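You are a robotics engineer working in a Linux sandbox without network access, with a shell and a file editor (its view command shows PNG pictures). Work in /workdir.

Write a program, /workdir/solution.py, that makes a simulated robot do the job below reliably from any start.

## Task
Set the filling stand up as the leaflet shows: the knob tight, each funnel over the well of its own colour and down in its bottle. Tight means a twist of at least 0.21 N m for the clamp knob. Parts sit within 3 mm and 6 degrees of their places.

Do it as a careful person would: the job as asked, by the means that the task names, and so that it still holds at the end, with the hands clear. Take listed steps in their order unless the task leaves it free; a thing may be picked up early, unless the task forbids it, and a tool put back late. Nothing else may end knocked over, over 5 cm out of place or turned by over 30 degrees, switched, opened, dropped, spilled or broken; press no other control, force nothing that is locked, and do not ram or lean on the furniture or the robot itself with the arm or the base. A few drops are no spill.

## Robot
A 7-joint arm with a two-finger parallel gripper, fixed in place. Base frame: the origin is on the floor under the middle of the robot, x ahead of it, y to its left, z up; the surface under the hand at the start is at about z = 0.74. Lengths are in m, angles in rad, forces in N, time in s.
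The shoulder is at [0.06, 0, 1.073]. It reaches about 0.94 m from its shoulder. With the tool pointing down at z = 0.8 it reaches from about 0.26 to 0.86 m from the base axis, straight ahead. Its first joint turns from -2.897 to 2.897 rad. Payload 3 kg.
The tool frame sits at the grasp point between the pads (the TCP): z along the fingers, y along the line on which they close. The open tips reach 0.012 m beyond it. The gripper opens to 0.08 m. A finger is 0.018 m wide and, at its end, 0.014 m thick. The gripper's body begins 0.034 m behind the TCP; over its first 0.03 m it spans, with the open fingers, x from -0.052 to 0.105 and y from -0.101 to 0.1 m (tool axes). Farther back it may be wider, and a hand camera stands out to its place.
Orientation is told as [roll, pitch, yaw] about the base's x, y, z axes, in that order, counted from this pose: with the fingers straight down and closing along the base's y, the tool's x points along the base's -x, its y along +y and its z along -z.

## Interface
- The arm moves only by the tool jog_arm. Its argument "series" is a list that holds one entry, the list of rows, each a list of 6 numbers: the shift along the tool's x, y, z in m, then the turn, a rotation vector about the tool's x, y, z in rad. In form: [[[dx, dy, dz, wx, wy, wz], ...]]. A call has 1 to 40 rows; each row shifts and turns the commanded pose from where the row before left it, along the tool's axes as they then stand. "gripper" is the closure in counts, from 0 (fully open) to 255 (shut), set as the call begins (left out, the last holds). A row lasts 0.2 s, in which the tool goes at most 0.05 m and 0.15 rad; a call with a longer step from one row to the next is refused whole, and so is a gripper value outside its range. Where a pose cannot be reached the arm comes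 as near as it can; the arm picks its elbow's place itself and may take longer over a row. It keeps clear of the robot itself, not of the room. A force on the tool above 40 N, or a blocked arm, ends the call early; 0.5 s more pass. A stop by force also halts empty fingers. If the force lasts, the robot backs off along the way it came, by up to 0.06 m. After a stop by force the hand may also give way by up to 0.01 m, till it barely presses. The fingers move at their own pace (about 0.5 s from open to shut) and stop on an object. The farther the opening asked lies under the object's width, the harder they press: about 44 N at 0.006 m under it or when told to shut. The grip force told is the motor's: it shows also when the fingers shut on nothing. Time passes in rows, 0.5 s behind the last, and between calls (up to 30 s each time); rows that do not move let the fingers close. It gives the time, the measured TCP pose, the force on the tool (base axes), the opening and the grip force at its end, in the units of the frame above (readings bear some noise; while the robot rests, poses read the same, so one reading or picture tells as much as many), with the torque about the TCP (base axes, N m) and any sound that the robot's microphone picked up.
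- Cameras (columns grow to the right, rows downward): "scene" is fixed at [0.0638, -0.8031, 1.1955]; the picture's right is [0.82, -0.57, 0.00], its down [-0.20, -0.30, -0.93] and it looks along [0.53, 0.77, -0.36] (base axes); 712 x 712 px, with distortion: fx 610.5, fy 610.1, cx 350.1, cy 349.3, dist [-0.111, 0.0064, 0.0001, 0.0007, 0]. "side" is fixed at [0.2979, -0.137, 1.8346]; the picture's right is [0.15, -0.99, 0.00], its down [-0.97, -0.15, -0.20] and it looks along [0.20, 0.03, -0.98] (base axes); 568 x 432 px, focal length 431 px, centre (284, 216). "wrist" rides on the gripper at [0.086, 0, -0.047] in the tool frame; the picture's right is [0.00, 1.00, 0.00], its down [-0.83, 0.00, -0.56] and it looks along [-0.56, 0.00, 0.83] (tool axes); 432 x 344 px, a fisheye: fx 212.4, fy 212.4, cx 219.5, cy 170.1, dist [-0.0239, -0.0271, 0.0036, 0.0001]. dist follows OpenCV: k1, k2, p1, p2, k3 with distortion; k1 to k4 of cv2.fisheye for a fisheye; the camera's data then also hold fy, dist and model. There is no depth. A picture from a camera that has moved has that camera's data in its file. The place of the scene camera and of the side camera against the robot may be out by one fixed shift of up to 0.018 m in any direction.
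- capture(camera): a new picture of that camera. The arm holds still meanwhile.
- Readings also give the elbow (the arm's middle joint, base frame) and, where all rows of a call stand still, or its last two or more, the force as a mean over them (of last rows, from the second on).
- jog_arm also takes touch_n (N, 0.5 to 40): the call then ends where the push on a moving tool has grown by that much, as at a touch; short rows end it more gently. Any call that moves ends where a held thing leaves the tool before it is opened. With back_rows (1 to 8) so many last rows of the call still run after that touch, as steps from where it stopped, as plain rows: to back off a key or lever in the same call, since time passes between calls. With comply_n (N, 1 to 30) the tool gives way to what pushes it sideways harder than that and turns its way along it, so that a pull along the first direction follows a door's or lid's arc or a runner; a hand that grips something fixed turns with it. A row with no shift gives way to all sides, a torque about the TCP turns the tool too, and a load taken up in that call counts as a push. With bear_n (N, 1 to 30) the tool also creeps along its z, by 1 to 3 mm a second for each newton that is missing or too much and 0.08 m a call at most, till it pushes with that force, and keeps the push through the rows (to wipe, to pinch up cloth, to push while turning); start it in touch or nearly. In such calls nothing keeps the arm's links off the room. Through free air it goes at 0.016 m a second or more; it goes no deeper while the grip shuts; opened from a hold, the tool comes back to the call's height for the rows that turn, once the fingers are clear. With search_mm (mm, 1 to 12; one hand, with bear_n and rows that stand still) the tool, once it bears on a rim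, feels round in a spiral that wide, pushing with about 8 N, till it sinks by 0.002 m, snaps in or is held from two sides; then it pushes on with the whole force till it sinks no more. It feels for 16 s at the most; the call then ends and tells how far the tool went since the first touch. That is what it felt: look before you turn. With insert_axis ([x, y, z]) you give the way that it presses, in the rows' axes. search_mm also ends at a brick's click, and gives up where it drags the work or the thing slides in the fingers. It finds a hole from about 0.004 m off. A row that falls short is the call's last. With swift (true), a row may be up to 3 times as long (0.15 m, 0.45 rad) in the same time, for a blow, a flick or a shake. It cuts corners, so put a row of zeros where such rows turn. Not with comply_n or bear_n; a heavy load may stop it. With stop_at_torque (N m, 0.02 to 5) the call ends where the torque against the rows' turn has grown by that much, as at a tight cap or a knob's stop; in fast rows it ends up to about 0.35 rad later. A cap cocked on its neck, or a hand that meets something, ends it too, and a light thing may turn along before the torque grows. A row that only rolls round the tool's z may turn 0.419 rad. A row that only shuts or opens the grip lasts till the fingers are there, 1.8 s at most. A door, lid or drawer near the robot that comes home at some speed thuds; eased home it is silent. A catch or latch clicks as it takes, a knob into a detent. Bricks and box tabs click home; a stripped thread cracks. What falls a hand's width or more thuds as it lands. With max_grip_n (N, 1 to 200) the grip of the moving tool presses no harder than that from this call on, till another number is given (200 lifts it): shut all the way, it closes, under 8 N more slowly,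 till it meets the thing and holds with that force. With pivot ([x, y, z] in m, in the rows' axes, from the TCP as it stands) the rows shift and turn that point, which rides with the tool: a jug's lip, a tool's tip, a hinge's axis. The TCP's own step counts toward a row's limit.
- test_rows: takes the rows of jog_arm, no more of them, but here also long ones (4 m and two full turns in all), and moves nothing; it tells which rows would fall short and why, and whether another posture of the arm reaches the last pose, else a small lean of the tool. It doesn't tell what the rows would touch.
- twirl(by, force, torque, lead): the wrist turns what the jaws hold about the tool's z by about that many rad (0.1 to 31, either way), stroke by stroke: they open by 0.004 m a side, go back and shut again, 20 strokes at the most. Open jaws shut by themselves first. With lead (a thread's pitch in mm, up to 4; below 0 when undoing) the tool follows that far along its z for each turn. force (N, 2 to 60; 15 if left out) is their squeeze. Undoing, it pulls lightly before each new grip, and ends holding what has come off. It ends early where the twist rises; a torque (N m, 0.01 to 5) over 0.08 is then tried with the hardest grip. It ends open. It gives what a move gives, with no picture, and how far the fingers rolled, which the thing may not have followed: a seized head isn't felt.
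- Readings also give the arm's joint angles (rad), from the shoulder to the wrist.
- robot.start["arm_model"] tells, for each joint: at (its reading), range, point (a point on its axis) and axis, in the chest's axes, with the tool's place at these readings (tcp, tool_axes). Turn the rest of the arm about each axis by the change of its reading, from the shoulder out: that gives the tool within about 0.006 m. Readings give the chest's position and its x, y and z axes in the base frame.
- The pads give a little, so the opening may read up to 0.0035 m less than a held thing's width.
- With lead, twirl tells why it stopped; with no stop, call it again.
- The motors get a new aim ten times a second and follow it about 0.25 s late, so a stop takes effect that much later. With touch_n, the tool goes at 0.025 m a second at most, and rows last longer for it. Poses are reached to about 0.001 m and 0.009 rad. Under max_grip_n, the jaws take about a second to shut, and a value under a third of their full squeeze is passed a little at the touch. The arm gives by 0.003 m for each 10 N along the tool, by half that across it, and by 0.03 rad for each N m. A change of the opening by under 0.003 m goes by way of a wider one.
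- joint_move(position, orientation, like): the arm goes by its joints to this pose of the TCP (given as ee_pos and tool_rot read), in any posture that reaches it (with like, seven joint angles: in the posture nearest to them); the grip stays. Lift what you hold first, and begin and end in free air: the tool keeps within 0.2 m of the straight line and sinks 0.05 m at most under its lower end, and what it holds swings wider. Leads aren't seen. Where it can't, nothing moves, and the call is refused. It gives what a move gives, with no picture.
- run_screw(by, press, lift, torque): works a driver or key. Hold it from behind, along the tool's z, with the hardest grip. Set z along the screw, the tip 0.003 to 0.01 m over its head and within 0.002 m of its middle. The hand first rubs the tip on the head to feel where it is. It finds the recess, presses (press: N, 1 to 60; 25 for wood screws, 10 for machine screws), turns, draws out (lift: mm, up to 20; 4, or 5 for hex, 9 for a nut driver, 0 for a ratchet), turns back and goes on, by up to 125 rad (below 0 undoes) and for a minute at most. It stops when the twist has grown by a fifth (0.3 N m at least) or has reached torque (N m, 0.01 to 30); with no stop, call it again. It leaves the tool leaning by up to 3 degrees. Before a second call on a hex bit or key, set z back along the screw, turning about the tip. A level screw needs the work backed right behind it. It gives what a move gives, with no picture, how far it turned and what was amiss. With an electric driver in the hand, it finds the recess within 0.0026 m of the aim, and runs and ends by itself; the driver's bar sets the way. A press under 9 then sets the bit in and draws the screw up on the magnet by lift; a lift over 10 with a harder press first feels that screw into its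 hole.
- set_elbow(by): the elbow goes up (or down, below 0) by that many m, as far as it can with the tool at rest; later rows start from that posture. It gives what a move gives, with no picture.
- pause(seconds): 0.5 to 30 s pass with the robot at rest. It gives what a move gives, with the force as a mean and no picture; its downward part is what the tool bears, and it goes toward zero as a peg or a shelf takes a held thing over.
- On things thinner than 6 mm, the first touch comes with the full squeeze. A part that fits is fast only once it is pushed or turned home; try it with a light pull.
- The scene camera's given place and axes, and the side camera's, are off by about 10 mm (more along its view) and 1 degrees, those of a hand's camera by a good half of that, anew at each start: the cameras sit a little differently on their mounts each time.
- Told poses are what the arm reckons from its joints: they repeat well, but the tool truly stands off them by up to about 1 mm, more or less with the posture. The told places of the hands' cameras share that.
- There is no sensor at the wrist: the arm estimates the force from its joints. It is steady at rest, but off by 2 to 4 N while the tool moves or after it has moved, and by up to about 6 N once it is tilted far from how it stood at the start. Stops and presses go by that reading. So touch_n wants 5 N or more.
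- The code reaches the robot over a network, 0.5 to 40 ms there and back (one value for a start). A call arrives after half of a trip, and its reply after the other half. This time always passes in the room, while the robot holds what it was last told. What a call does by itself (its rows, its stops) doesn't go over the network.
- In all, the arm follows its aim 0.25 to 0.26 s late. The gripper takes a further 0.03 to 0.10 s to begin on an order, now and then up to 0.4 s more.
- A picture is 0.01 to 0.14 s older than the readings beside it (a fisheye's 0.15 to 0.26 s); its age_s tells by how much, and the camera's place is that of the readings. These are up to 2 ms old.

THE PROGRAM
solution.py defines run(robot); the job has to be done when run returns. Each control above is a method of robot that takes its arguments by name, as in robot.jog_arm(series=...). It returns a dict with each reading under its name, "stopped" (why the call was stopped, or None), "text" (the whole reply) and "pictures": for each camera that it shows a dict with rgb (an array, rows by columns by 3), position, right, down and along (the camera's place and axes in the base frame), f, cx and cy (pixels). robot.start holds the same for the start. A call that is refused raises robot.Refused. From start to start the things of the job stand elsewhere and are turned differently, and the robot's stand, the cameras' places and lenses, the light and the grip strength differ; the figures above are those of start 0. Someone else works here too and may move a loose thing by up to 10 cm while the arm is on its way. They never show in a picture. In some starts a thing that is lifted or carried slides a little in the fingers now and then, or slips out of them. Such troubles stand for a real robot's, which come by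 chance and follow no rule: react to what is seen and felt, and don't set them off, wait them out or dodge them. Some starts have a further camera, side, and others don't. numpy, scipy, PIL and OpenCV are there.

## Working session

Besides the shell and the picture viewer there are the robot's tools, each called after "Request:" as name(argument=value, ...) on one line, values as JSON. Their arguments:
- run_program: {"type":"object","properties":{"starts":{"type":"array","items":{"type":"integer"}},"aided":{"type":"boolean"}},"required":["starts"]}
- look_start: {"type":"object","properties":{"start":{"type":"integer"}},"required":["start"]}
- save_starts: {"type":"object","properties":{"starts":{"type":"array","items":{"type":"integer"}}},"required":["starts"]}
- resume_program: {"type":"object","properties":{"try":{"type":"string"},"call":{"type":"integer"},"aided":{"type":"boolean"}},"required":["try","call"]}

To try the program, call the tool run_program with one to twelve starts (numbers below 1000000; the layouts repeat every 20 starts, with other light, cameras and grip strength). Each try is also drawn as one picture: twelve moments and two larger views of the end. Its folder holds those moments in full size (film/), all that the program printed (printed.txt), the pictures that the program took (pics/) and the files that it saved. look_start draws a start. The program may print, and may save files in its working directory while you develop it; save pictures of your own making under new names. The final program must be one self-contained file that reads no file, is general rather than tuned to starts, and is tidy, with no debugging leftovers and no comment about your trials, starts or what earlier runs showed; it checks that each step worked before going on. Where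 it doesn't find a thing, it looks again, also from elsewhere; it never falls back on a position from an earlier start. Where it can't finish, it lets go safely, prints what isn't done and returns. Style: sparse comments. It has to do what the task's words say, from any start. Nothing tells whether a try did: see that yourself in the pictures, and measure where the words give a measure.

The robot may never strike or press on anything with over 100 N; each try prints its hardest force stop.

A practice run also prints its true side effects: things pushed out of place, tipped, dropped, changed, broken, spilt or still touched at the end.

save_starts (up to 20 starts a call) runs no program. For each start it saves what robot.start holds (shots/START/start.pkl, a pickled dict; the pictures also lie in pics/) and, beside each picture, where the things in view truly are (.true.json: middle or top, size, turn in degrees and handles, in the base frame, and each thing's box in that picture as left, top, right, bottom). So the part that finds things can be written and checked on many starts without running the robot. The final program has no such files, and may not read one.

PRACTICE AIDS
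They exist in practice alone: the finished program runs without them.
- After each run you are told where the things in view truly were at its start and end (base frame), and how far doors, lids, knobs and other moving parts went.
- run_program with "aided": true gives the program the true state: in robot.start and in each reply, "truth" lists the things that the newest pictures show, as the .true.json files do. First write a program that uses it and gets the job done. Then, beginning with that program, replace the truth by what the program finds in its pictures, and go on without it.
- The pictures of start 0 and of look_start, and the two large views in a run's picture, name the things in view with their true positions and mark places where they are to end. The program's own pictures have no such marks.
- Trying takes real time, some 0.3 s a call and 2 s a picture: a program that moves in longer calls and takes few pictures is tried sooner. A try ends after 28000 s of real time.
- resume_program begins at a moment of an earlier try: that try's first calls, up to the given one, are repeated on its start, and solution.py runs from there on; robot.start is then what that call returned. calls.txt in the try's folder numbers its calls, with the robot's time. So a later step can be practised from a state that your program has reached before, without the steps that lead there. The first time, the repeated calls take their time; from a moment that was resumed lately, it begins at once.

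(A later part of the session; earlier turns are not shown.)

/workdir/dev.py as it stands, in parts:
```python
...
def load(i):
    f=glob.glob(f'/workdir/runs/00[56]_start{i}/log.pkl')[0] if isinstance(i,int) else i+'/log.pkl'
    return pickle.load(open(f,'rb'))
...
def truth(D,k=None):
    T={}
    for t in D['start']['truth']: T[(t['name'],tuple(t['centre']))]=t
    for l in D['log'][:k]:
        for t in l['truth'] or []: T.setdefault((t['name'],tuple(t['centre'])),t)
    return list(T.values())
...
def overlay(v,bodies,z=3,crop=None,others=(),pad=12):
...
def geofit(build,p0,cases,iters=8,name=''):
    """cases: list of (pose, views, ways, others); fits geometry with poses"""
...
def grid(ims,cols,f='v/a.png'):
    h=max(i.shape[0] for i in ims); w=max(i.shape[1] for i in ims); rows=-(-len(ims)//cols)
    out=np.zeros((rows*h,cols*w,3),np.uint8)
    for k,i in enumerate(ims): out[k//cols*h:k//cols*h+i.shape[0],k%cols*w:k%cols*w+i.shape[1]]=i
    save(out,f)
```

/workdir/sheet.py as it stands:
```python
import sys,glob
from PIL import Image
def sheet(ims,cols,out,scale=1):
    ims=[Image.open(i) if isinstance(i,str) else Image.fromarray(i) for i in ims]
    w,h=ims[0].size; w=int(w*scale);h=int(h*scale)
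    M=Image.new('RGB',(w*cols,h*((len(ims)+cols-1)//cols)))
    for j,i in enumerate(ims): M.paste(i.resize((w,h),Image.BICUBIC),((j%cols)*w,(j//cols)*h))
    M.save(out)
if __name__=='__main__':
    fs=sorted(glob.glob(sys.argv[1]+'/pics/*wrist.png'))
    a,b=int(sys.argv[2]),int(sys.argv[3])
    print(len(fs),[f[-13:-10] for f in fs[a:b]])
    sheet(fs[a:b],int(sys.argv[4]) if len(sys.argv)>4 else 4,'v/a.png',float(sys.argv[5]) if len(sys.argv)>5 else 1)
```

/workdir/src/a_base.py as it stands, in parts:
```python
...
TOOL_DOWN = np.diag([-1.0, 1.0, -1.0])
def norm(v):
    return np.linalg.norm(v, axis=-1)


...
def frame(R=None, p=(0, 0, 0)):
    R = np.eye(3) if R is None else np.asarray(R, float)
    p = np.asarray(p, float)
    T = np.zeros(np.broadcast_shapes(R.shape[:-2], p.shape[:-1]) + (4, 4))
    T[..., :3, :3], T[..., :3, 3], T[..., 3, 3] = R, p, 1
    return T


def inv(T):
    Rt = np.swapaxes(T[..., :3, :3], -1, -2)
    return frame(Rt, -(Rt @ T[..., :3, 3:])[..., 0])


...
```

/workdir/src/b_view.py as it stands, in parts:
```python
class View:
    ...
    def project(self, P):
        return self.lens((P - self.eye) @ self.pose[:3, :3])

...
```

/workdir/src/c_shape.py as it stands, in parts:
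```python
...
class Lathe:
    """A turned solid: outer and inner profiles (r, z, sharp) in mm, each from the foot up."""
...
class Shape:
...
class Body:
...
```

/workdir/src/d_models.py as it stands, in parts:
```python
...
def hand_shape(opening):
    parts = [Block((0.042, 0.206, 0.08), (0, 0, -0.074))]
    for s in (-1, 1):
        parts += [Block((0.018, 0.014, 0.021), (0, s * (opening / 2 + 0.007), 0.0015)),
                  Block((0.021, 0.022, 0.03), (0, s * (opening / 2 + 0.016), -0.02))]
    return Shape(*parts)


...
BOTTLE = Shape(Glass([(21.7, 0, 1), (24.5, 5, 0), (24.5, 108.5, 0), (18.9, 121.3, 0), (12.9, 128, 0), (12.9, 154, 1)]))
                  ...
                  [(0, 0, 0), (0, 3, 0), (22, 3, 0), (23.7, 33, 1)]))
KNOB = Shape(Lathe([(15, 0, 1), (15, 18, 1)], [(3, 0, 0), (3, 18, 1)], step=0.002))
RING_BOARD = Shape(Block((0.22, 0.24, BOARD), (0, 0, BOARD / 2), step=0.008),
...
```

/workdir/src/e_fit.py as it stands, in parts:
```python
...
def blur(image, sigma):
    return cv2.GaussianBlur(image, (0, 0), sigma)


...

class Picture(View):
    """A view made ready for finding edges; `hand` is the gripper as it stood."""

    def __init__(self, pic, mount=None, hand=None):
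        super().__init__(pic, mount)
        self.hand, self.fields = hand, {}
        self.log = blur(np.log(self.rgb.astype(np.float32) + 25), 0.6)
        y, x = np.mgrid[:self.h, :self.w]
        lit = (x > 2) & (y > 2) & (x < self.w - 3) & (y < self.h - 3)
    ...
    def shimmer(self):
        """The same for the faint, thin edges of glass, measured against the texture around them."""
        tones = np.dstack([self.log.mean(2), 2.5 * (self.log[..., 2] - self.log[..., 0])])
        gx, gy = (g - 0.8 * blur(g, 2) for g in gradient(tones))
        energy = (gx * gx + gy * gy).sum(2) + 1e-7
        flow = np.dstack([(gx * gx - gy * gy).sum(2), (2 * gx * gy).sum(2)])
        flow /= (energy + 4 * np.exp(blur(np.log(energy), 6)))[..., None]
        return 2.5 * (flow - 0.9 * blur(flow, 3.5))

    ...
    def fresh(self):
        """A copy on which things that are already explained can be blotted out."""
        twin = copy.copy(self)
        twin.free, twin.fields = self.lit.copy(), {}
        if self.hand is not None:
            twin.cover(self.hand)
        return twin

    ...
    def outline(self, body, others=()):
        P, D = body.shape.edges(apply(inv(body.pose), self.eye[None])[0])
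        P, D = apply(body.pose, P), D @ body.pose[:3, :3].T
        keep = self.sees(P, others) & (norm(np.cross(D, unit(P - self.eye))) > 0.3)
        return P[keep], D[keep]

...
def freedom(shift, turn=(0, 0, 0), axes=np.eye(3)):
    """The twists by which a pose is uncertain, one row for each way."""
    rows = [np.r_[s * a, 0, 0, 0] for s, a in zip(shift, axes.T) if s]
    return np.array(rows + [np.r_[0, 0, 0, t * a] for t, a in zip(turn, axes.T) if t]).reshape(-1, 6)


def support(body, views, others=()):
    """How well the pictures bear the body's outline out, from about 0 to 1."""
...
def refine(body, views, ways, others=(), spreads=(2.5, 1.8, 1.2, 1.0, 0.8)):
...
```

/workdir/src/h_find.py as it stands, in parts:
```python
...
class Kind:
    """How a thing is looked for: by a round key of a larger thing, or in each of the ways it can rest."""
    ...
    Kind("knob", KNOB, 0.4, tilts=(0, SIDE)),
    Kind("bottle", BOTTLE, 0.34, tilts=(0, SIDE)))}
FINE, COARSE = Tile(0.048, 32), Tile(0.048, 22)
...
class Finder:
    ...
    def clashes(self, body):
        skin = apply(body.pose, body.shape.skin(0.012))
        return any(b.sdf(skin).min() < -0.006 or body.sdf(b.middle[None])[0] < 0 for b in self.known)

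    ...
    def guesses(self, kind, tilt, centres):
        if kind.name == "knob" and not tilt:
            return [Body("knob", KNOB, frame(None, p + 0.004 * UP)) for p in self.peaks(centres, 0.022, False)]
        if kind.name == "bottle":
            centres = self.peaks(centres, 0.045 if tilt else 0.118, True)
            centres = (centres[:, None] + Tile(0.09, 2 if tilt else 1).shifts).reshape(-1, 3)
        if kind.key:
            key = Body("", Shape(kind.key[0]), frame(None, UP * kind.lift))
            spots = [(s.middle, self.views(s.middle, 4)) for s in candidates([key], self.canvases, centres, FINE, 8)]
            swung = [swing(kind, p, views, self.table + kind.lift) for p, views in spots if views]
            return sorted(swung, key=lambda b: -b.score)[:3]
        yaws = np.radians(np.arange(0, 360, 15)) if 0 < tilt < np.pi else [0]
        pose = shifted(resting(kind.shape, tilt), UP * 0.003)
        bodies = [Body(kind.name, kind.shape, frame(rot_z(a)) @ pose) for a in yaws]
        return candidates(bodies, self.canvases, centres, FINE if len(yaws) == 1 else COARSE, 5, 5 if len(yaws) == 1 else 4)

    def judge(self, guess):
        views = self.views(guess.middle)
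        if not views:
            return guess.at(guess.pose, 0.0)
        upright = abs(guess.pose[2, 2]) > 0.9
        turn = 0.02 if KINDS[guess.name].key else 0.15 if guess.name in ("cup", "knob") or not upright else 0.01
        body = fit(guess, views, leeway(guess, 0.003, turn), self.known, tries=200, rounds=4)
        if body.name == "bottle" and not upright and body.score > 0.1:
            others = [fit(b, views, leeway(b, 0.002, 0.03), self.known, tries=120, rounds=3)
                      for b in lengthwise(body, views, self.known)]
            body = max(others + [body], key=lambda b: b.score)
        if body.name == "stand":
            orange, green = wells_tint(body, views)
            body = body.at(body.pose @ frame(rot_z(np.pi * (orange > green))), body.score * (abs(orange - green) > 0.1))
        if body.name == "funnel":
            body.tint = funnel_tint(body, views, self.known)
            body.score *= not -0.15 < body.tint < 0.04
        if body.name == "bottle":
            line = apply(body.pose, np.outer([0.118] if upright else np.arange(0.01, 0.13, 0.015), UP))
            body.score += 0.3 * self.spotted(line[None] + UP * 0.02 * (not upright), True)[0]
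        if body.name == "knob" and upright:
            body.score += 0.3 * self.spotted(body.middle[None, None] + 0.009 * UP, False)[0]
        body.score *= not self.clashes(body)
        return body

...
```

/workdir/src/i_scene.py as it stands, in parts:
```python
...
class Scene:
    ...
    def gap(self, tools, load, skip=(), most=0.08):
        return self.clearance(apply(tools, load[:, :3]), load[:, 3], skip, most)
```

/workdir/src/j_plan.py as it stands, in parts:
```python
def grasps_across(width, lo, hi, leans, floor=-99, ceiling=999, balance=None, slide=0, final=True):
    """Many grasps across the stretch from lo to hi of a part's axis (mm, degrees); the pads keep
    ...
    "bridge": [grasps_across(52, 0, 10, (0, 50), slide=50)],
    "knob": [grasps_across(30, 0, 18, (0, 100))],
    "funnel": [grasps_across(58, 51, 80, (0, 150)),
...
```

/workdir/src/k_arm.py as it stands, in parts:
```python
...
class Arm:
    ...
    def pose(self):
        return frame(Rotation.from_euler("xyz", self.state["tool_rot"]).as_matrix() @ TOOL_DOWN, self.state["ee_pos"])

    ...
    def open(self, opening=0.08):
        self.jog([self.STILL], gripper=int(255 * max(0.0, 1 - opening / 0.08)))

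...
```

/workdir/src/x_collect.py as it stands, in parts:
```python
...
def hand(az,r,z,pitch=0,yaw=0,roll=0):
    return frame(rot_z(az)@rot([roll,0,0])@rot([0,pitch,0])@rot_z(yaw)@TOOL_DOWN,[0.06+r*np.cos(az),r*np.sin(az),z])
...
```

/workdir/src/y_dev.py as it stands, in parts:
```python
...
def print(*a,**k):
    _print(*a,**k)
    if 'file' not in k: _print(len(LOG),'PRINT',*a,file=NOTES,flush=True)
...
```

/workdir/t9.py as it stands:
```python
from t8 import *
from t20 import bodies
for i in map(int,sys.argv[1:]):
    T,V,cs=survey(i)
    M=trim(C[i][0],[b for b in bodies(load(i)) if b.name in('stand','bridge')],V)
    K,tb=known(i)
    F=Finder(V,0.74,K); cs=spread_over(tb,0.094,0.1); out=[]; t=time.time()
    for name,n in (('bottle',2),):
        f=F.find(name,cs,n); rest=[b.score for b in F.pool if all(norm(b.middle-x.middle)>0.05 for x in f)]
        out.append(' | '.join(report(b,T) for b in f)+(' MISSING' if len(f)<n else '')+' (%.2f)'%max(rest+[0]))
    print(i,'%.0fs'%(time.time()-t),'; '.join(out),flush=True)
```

View /workdir/v/a.png

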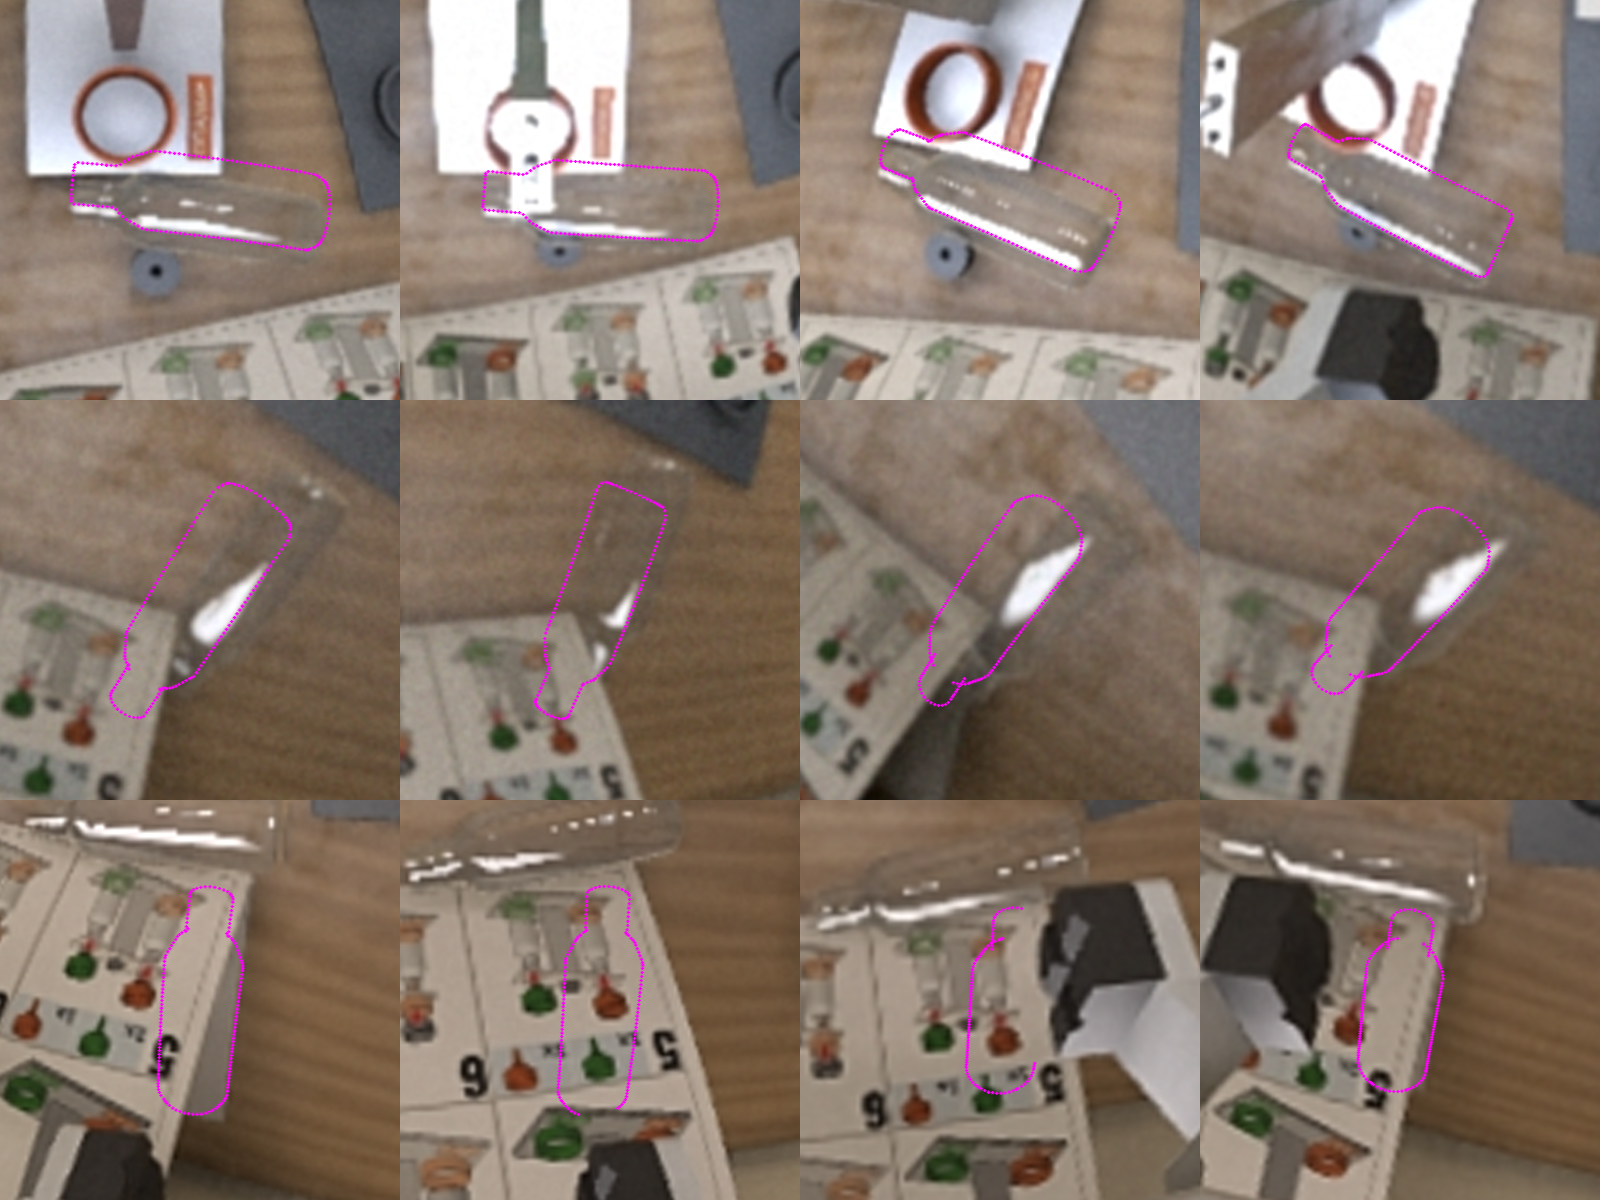

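```bash
cd /workdir; export OMP_NUM_THREADS=1 OPENBLAS_NUM_THREADS=1; python3 - <<'E'
s=open('src/e_fit.py').read()
s=s.replace("flow /= (energy + 4 * np.exp(blur(np.log(energy), 6)))[..., None]","flow /= (energy + 4 * np.exp(blur(np.log(energy), 6)) + energy * blur(energy, 1) / GL ** 2)[..., None]")
s=s.replace("class Picture(View)","GL=float(os.environ.get('GL',0.06))\nclass Picture(View)")
open('src/e_fit.py','w').write(s)
s=open('src/h_find.py').read()
s=s.replace("yaws = np.radians(np.arange(0, 360, 15)) if 0 < tilt < np.pi else [0]","yaws = np.radians(np.arange(0, 180, 5) if kind.name == \"bottle\" else np.arange(0, 360, 15)) if 0 < tilt < np.pi else [0]")
s=s.replace('''        body.score *= not self.clashes(body)
''','''        shown = [sum(len(v.outline(body, others)[0]) for v in views) for others in (self.known, ())]
        body.score *= min(1, 1.7 * shown[0] / (shown[1] + 1)) * (not self.clashes(body))
''')
open('src/h_find.py','w').write(s)
E
for g in 0.04 0.08; do export GL=$g; echo GL $g; (python3 t9.py 1 7 8 9 11 3 10 6 > v/o0 & python3 t9.py 12 13 15 16 17 14 19 18 > v/o1; wait); cat v/o0 v/o1; done
```

```text
GL 0.04
1 7s bottle 0.43 [-2  1  2] t89/90 | bottle 0.39 [-1  1  0] t0/0 (0.14)
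7 5s bottle 0.36 [-1  1  3] t0/0 MISSING (0.32)
8 6s bottle 0.38 [-3 -1  2] t88/90 MISSING (0.25)
9 5s  MISSING (0.33)
11 6s bottle 0.43 [-1  1  0] t0/0 | bottle 0.38 [-4  0  0] t90/89 (0.12)
3 4s bottle 0.43 [-2  0 -4] t0/0 MISSING (0.20)
10 6s bottle 0.48 [0 1 0] t0/0 MISSING (0.29)
6 7s bottle 0.40 [-1  2 -1] t0/0 | bottle 0.37 [0 0 0] t0/0 (0.20)
12 6s bottle 0.39 [ 0 -1  0] t0/0 | bottle 0.37 [ 3 -1 -2] t90/90 (0.13)
13 5s bottle 0.44 [ 0 -1  1] t89/90 | bottle 0.43 [ 1 -2  0] t0/0 (0.26)
15 5s bottle 0.45 [1 3 0] t0/0 | bottle 0.45 [1 2 0] t89/90 (0.15)
16 6s bottle 0.39 [-2  2  1] t88/90 | bottle 0.39 [-1  2  0] t0/0 (0.29)
17 6s bottle 0.45 [-1 -1  4] t87/90 MISSING (0.29)
14 6s bottle 0.37 [ 0  1 -1] t0/0 MISSING (0.19)
19 6s bottle 0.46 [ 0 -2  0] t0/0 MISSING (0.31)
18 10s bottle 0.38 [ 1  1 -1] t0/0 | bottle 0.35 [0 1 4] t0/0 (0.17)
GL 0.08
1 9s bottle 0.52 [-1  1  1] t0/0 | bottle 0.61 [-2  1  2] t89/90 (0.23)
7 6s bottle 0.46 [-1  1  5] t0/0 | bottle 0.55 [-2  1  2] t90/90 (0.15)
8 7s bottle 0.53 [-1  0  2] t89/90 MISSING (0.34)
9 7s bottle 0.42 [ 1 -3  3] t82/82 | bottle 0.42 [ 1 -1 -1] t0/0 (0.15)
11 8s bottle 0.59 [-1  1  1] t0/0 | bottle 0.49 [-1 -1  0] t90/89 (0.21)
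3 6s bottle 0.52 [-2  0 -2] t0/0 MISSING (0.30)
10 9s bottle 0.65 [0 0 1] t0/0 MISSING (0.34)
6 3s bottle 0.52 [0 0 2] t0/0 | bottle 0.47 [-1  1  1] t0/0 (0.11)
12 8s bottle 0.50 [1 0 0] t1/0 | bottle 0.42 [ 3 -1 -2] t90/90 (0.17)
13 7s bottle 0.56 [ 1 -2  4] t0/0 | bottle 0.65 [ 0 -2  2] t89/90 (0.23)
15 7s bottle 0.66 [0 2 1] t0/0 | bottle 0.67 [0 2 1] t89/90 (0.18)
16 8s bottle 0.45 [-1  2  1] t0/0 | bottle 0.51 [-2  2  1] t88/90 (0.16)
17 9s bottle 0.63 [0 0 3] t88/90 | bottle 0.36 [ 1 -1  3] t89/90 (0.14)
14 7s bottle 0.52 [0 1 1] t0/0 MISSING (0.30)
19 13s bottle 0.62 [ 0 -2  2] t0/0 | bottle 0.36 [-3 -1  1] t0/0 (0.20)
18 2s bottle 0.48 [0 1 5] t1/0 | bottle 0.45 [ 1  1 -2] t0/0 (0.10)
```

```bash
cd /workdir; export OMP_NUM_THREADS=1 OPENBLAS_NUM_THREADS=1; python3 - <<'E'
s=open('src/e_fit.py').read()
s=s.replace("GL=float(os.environ.get('GL',0.06))\n","").replace("energy * blur(energy, 1) / GL ** 2","100 * energy * blur(energy, 1)")
open('src/e_fit.py','w').write(s)
s=open('src/h_find.py').read()
s=s.replace('Kind("bottle", BOTTLE, 0.34','Kind("bottle", BOTTLE, 0.28')
open('src/h_find.py','w').write(s)
E
cat > t27.py <<'E'
from dev import *
V5,V6=pickle.load(open('v/v56.pkl','rb'))
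grid([cv2.resize(V5[k].rgb[60:,60:-60],None,fx=1.5,fy=1.5,interpolation=cv2.INTER_CUBIC) for k in (39,41,46,47,48,49,57,59,65,67,73,75)],4)
E
python3 t27.py
```

```text
(no output)
```

View /workdir/v/a.png

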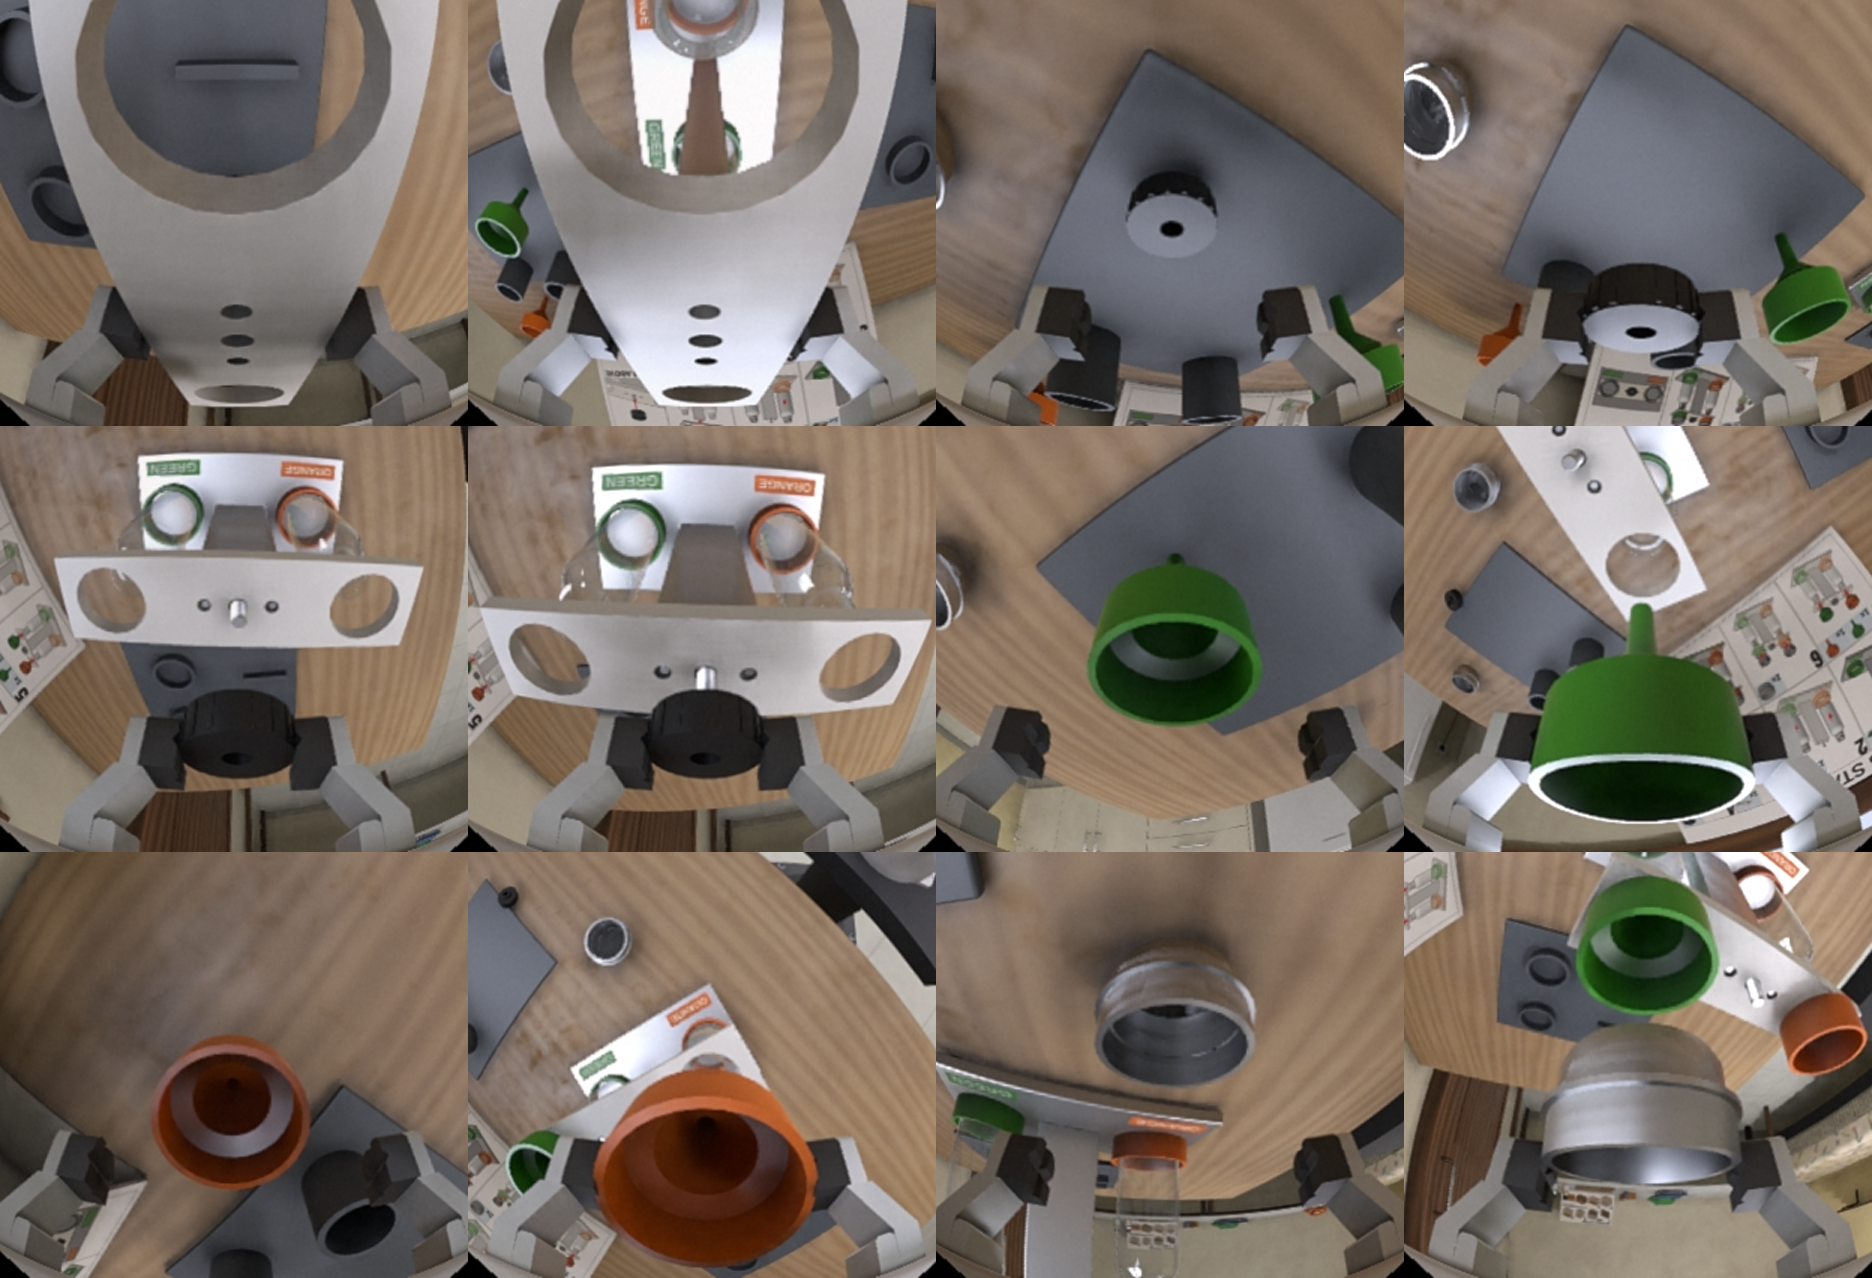

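```bash
cd /workdir; export OMP_NUM_THREADS=1 OPENBLAS_NUM_THREADS=1; cat > t27.py <<'E'
from dev import *
V5,V6=pickle.load(open('v/v56.pkl','rb'))
for v in V5: v.fields={}
def build(r,h,hole): return Shape(Lathe([(r,0,1),(r,h,1)],[(hole,0,0),(hole,h,1)],step=0.002))
T=frame(None,(0.584,-0.393,0.748))
for k in (47,48,49): V5[k].hand=Body('hand',hand_shape(0.031),V5[k].hand.pose)
sh,ps=geofit(build,dict(r=15.4,h=18.1,hole=3.9),[(T,V5[42:47],freedom((0.002,0.002,0.002)),())])
b=Body('knob',sh,ps[0]); ims=[overlay(v,[b],crop=300) for v in V5[42:47]]
g=frame(None,(0,0,0.0146))@frame(TOOL_DOWN)
for k in (47,48,49):
    v=V5[k]; h=Body('knob',sh,v.hand.pose@inv(g)); h2=refine(h,[v.fresh()],freedom((0.002,0.0003,0.002),(0,0.03,0),v.hand.pose[:3,:3]))
    print((inv(v.hand.pose)@h2.pose)[:3,3]*1000,gap(h.pose,h2.pose),h2.score,support(h,[v.fresh()])); ims.append(overlay(v,[h],crop=300))
grid(ims,4)
E
python3 t27.py
```

```text
 r=16.13(0.03) h=11.59(0.11) hole=3.38(0.05)
    [-0.0448  0.3822  6.6489] 0.0
[ 1.0547  0.0488 13.109 ] (np.float64(0.0018269760032400008), np.float64(0.005507688522462873)) 0.6979835554697071 0.5227072167876649
[ 0.3847  0.0645 13.8214] (np.float64(0.0008708811194883406), np.float64(0.011668694645833201)) 0.5114843640919472 0.4562488688406184
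[ 0.1038  0.05   13.9165] (np.float64(0.0006931429558161465), np.float64(0.010818384355056847)) 0.5398297897141471 0.46201528183989543
```

View /workdir/v/a.png

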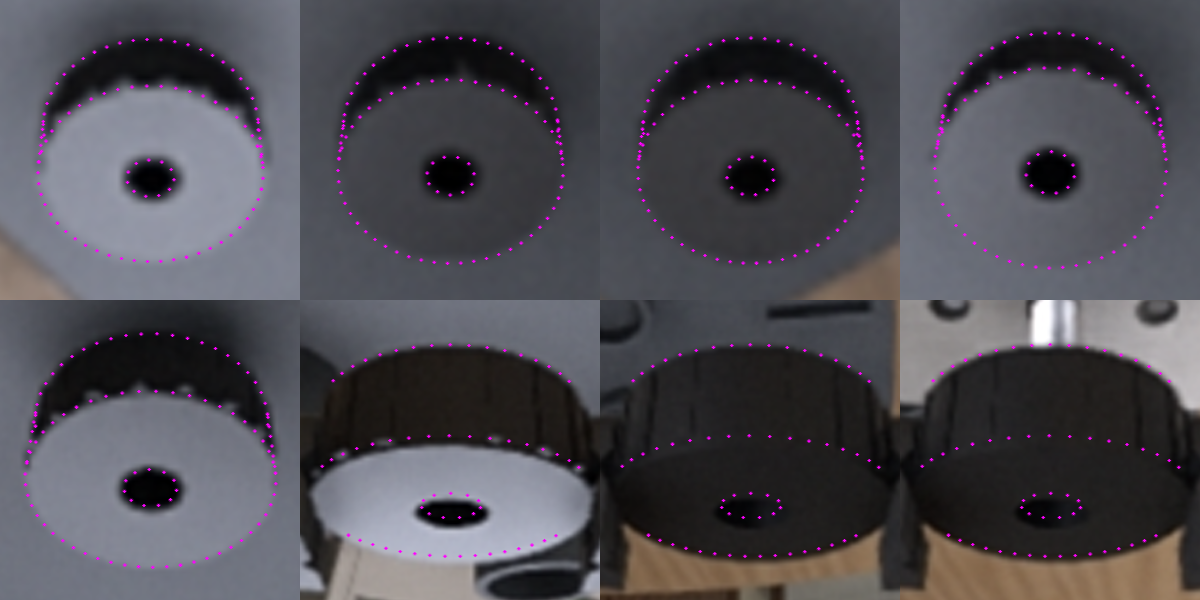

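```bash
cd /workdir; export OMP_NUM_THREADS=1 OPENBLAS_NUM_THREADS=1; cat > t27.py <<'E'
from dev import *
V5,V6=pickle.load(open('v/v56.pkl','rb'))
print([t for t in truth(load(15)) if 'knob' in t['name']])
p=np.array([0.528,-0.351,0.754]); ims=[]
for v in sorted([v for v in V5[53:] if norm(v.project(p)-v.c)<170],key=lambda v:norm(v.eye-p))[:8]:
    c=v.project(p); s=0.07*212/norm(v.eye-p); z=300/s
    im=cv2.warpAffine(v.rgb,np.array([[z,0,150-z*c[0]],[0,z,150-z*c[1]]]),(300,300),flags=cv2.INTER_CUBIC)
    ims.append((255*(im/255.)**0.6).astype(np.uint8))
grid(ims,4)
E
python3 t27.py
```

```text
[{'name': 'clamp knob', 'centre': [0.642, -0.248, 0.75], 'size': [0.03, 0.03, 0.018], 'yaw': 132.0, 'tilt': 9, 'foot_top_z': [0.738, 0.762]}]
```

View /workdir/v/a.png

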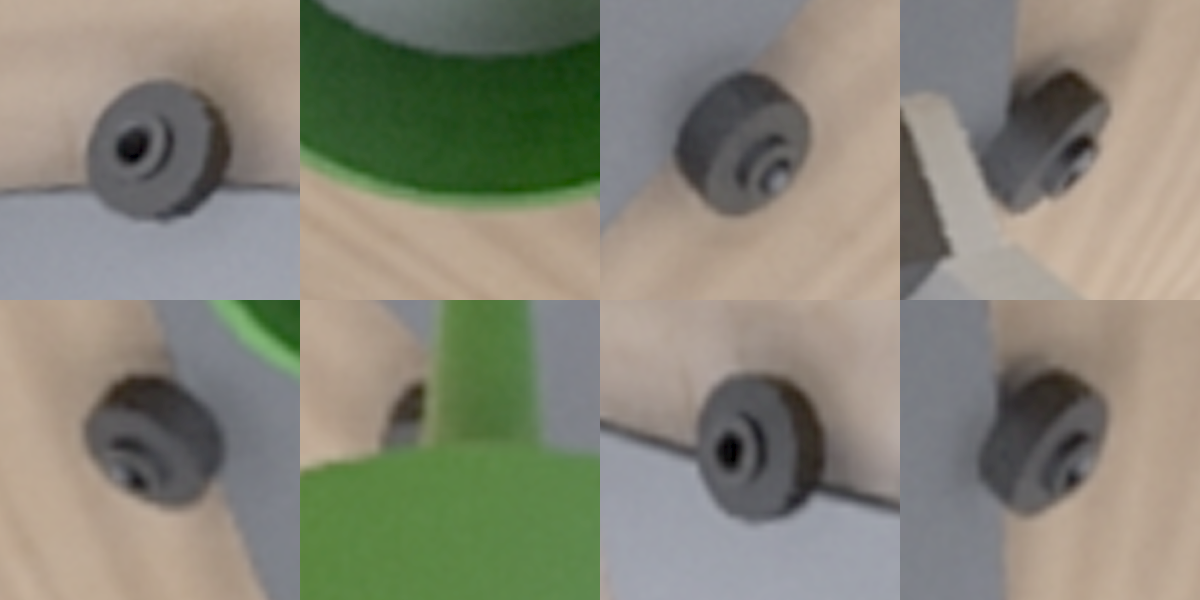

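```bash
cd /workdir; export OMP_NUM_THREADS=1 OPENBLAS_NUM_THREADS=1; python3 - <<'E'
s=open('src/d_models.py').read()
s=s.replace("KNOB = Shape(Lathe([(15, 0, 1), (15, 18, 1)], [(3, 0, 0), (3, 18, 1)], step=0.002))","KNOB = Shape(Lathe([(7.3, 0, 1), (7.3, 6, 0), (15.9, 6, 1), (15.9, 18, 1)], [(3.7, 0, 1), (3.7, 18, 1)], step=0.002))")
open('src/d_models.py','w').write(s)
s=open('src/j_plan.py').read()
s=s.replace('grasps_across(30, 0, 18, (0, 100))','grasps_across(31, 6, 18, (0, 150), floor=0)')
open('src/j_plan.py','w').write(s)
E
cat t16.py
```

```text
from t8 import *
SEATS={'bottle':[frame(None,(s*WELL_X,0,PLATE)) for s in (-1,1)],'bridge':[frame(None,(0,0,0.187))],'knob':[frame(None,(0,0,0.2047))],
 'funnel':[frame(None,(s*WELL_X,0,0.1465)) for s in (-1,1)],'cup':[frame(None,(s*WELL_X,0,0.2075)) for s in (-1,1)]}
def world(i):
    try: return pickle.load(open(f'v/world{i}.pkl','rb'))
    except Exception: pass
    T,V,cs=survey(i,13); K,tb=known(i); K=[b for b in K if b.name!='knob']
    F=Finder(V,0.74,K); cs=spread_over(tb,0.094,0.1); F.find('knob',cs); F.find('bottle',cs,2)
    out=[(b.name,b.pose,b.tint) for b in F.known if b.name!='bottle']
    for t in [t for t in T if t['name']=='open bottle']:
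        c=np.array(t['centre'])
        if t['tilt']==0: out.append(('bottle',frame(None,c-UP*0.077),0))
        else:
            b=min([b for b in F.known if b.name=='bottle'],key=lambda b:norm(b.middle-c)); ax=b.pose[:3,2]*(1 if norm(b.middle-c)<0.02 else -1)
            ax[2]=np.cos(np.radians(t['tilt'])); ax=unit(ax); out.append(('bottle',axis_frame(ax,c-ax*0.077+UP*0.0005),0))
    for k,(n,p,c) in enumerate(out):
        if n in('funnel','cup','knob'):
            sh=KINDS[n].shape; m=apply(p,sh.middle[None])[0]; t=min(T,key=lambda t:norm(np.array(t['centre'])-m))
            R=np.eye(3) if t['tilt']==0 else p[:3,:3]; out[k]=(n,frame(R,np.array(t['centre'])-R@sh.middle+UP*0.0004),c)
    pickle.dump(out,open(f'v/world{i}.pkl','wb')); return out
def build(i):
    kin=Kinematics(load(i)['start']); tb=known(i)[1]; sc=Scene(tb,kin.shoulder)
    sc.bodies=[Body(n,LEAFLET if n=='leaflet' else KINDS[n].shape,p,0.7,c) for n,p,c in world(i)]
    sc.bodies.append(Body('prop',PROP,sc.named('leaflet')[0].pose))
    return kin,sc,Planner(kin,sc)
def desc(c,pk):
    G=pk.grasp
    return '%.1f(%.1f l%d g%d h%d o%d e%.2f)'%(c,pk.cost,np.degrees(np.arccos(min(1,-pk.tool[2,2]))),np.degrees(np.arccos(min(1,-G[2,2]))),G[2,3]*1000,(pk.opening-pk.width)*1000,pk.q[3])
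if __name__=='__main__':
  for i in map(int,sys.argv[1:]):
    kin,sc,pl=build(i); st=sc.named('stand')[0]; fix=[st]; t=time.time(); s=''
    for name in ('bottle','bridge','knob','funnel','cup'):
        seats=list(SEATS[name])
        for part in sorted(sc.named(name),key=lambda b:b.pose[2,2]):
            my=seats if name!='funnel' else [SEATS[name][int(part.tint>0)]]
            goals=[Goal(st.pose@S,max(0.06,0.235-S[2,3]),fix) for S in my]
            c,pk,g=pl.transfer(part,part.pose,goals); n=goals.index(g) if g else 0
            if c>0.8: s+=' %s:%s'%(name[:3],desc(c,pk) if pk else 'NONE')
            if c>3:
                c,pk,g=pl.staging(part,goals); s+='->'+(desc(c,pk) if pk else 'NONE')
            part.pose=st.pose@my[n]; fix.append(part)
            if name=='knob': part.pose=shifted(part.pose,-0.0077*UP)
            if name!='funnel': seats.pop(n)
    print(i,'%.0fs'%(time.time()-t),s,flush=True)
```

```bash
cd /workdir; export OMP_NUM_THREADS=1 OPENBLAS_NUM_THREADS=1; (python3 t16.py 0 1 2 3 4 5 6 7 8 9 > v/o0 2>&1 & python3 t16.py 10 11 12 13 14 15 16 17 18 19 > v/o1 2>&1; wait); cat v/o0 v/o1
```

```text
0 5s  kno:2.1(2.0 l19 g19 h17 o22 e1.10)
1 26s  bot:NONE->1.5(0.4 l18 g108 h60 o22 e1.22) fun:3.9(2.1 l28 g95 h58 o22 e1.14)->3.0(2.1 l28 g95 h58 o22 e1.14)
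2 7s  bot:0.8(0.5 l23 g23 h149 o22 e0.96) fun:1.4(0.6 l21 g59 h77 o22 e1.00)
3 8s  cup:1.0(0.9 l16 g16 h35 o22 e1.03)
4 9s  fun:0.9(0.7 l31 g31 h74 o22 e1.16)
5 7s 
6 9s  cup:0.8(0.6 l18 g29 h37 o22 e1.28)
7 27s  bot:NONE->1.6(0.5 l17 g104 h60 o22 e1.11) cup:0.8(0.7 l15 g15 h35 o22 e1.00)
8 26s  bot:NONE->2.8(1.6 l26 g115 h36 o22 e1.17)
9 7s  bot:2.2(0.7 l7 g89 h138 o22 e1.52)
10 5s 
11 6s  bot:2.0(1.3 l40 g57 h154 o14 e1.11) kno:1.9(1.7 l22 g22 h21 o22 e0.89)
12 20s  bot:NONE->1.0(0.0 l0 g89 h66 o22 e1.27) fun:2.1(1.7 l45 g45 h77 o14 e1.15)
13 21s  bot:NONE->1.6(0.5 l18 g108 h60 o22 e1.14) fun:1.2(0.7 l45 g45 h77 o22 e1.22)
14 7s  fun:2.2(0.8 l14 g88 h71 o22 e0.77)
15 10s  bot:1.3(0.1 l13 g78 h145 o22 e1.17) kno:1.1(0.8 l19 g29 h20 o22 e2.11) fun:1.0(0.7 l31 g31 h74 o22 e1.14)
16 23s  bot:NONE->2.3(1.1 l31 g117 h42 o22 e1.34)
17 11s  bot:2.2(1.0 l30 g82 h139 o14 e1.89) bot:1.6(0.3 l29 g59 h144 o22 e1.88)
18 5s  fun:1.1(0.8 l29 g29 h81 o22 e1.15)
19 6s  fun:NONE->NONE
```

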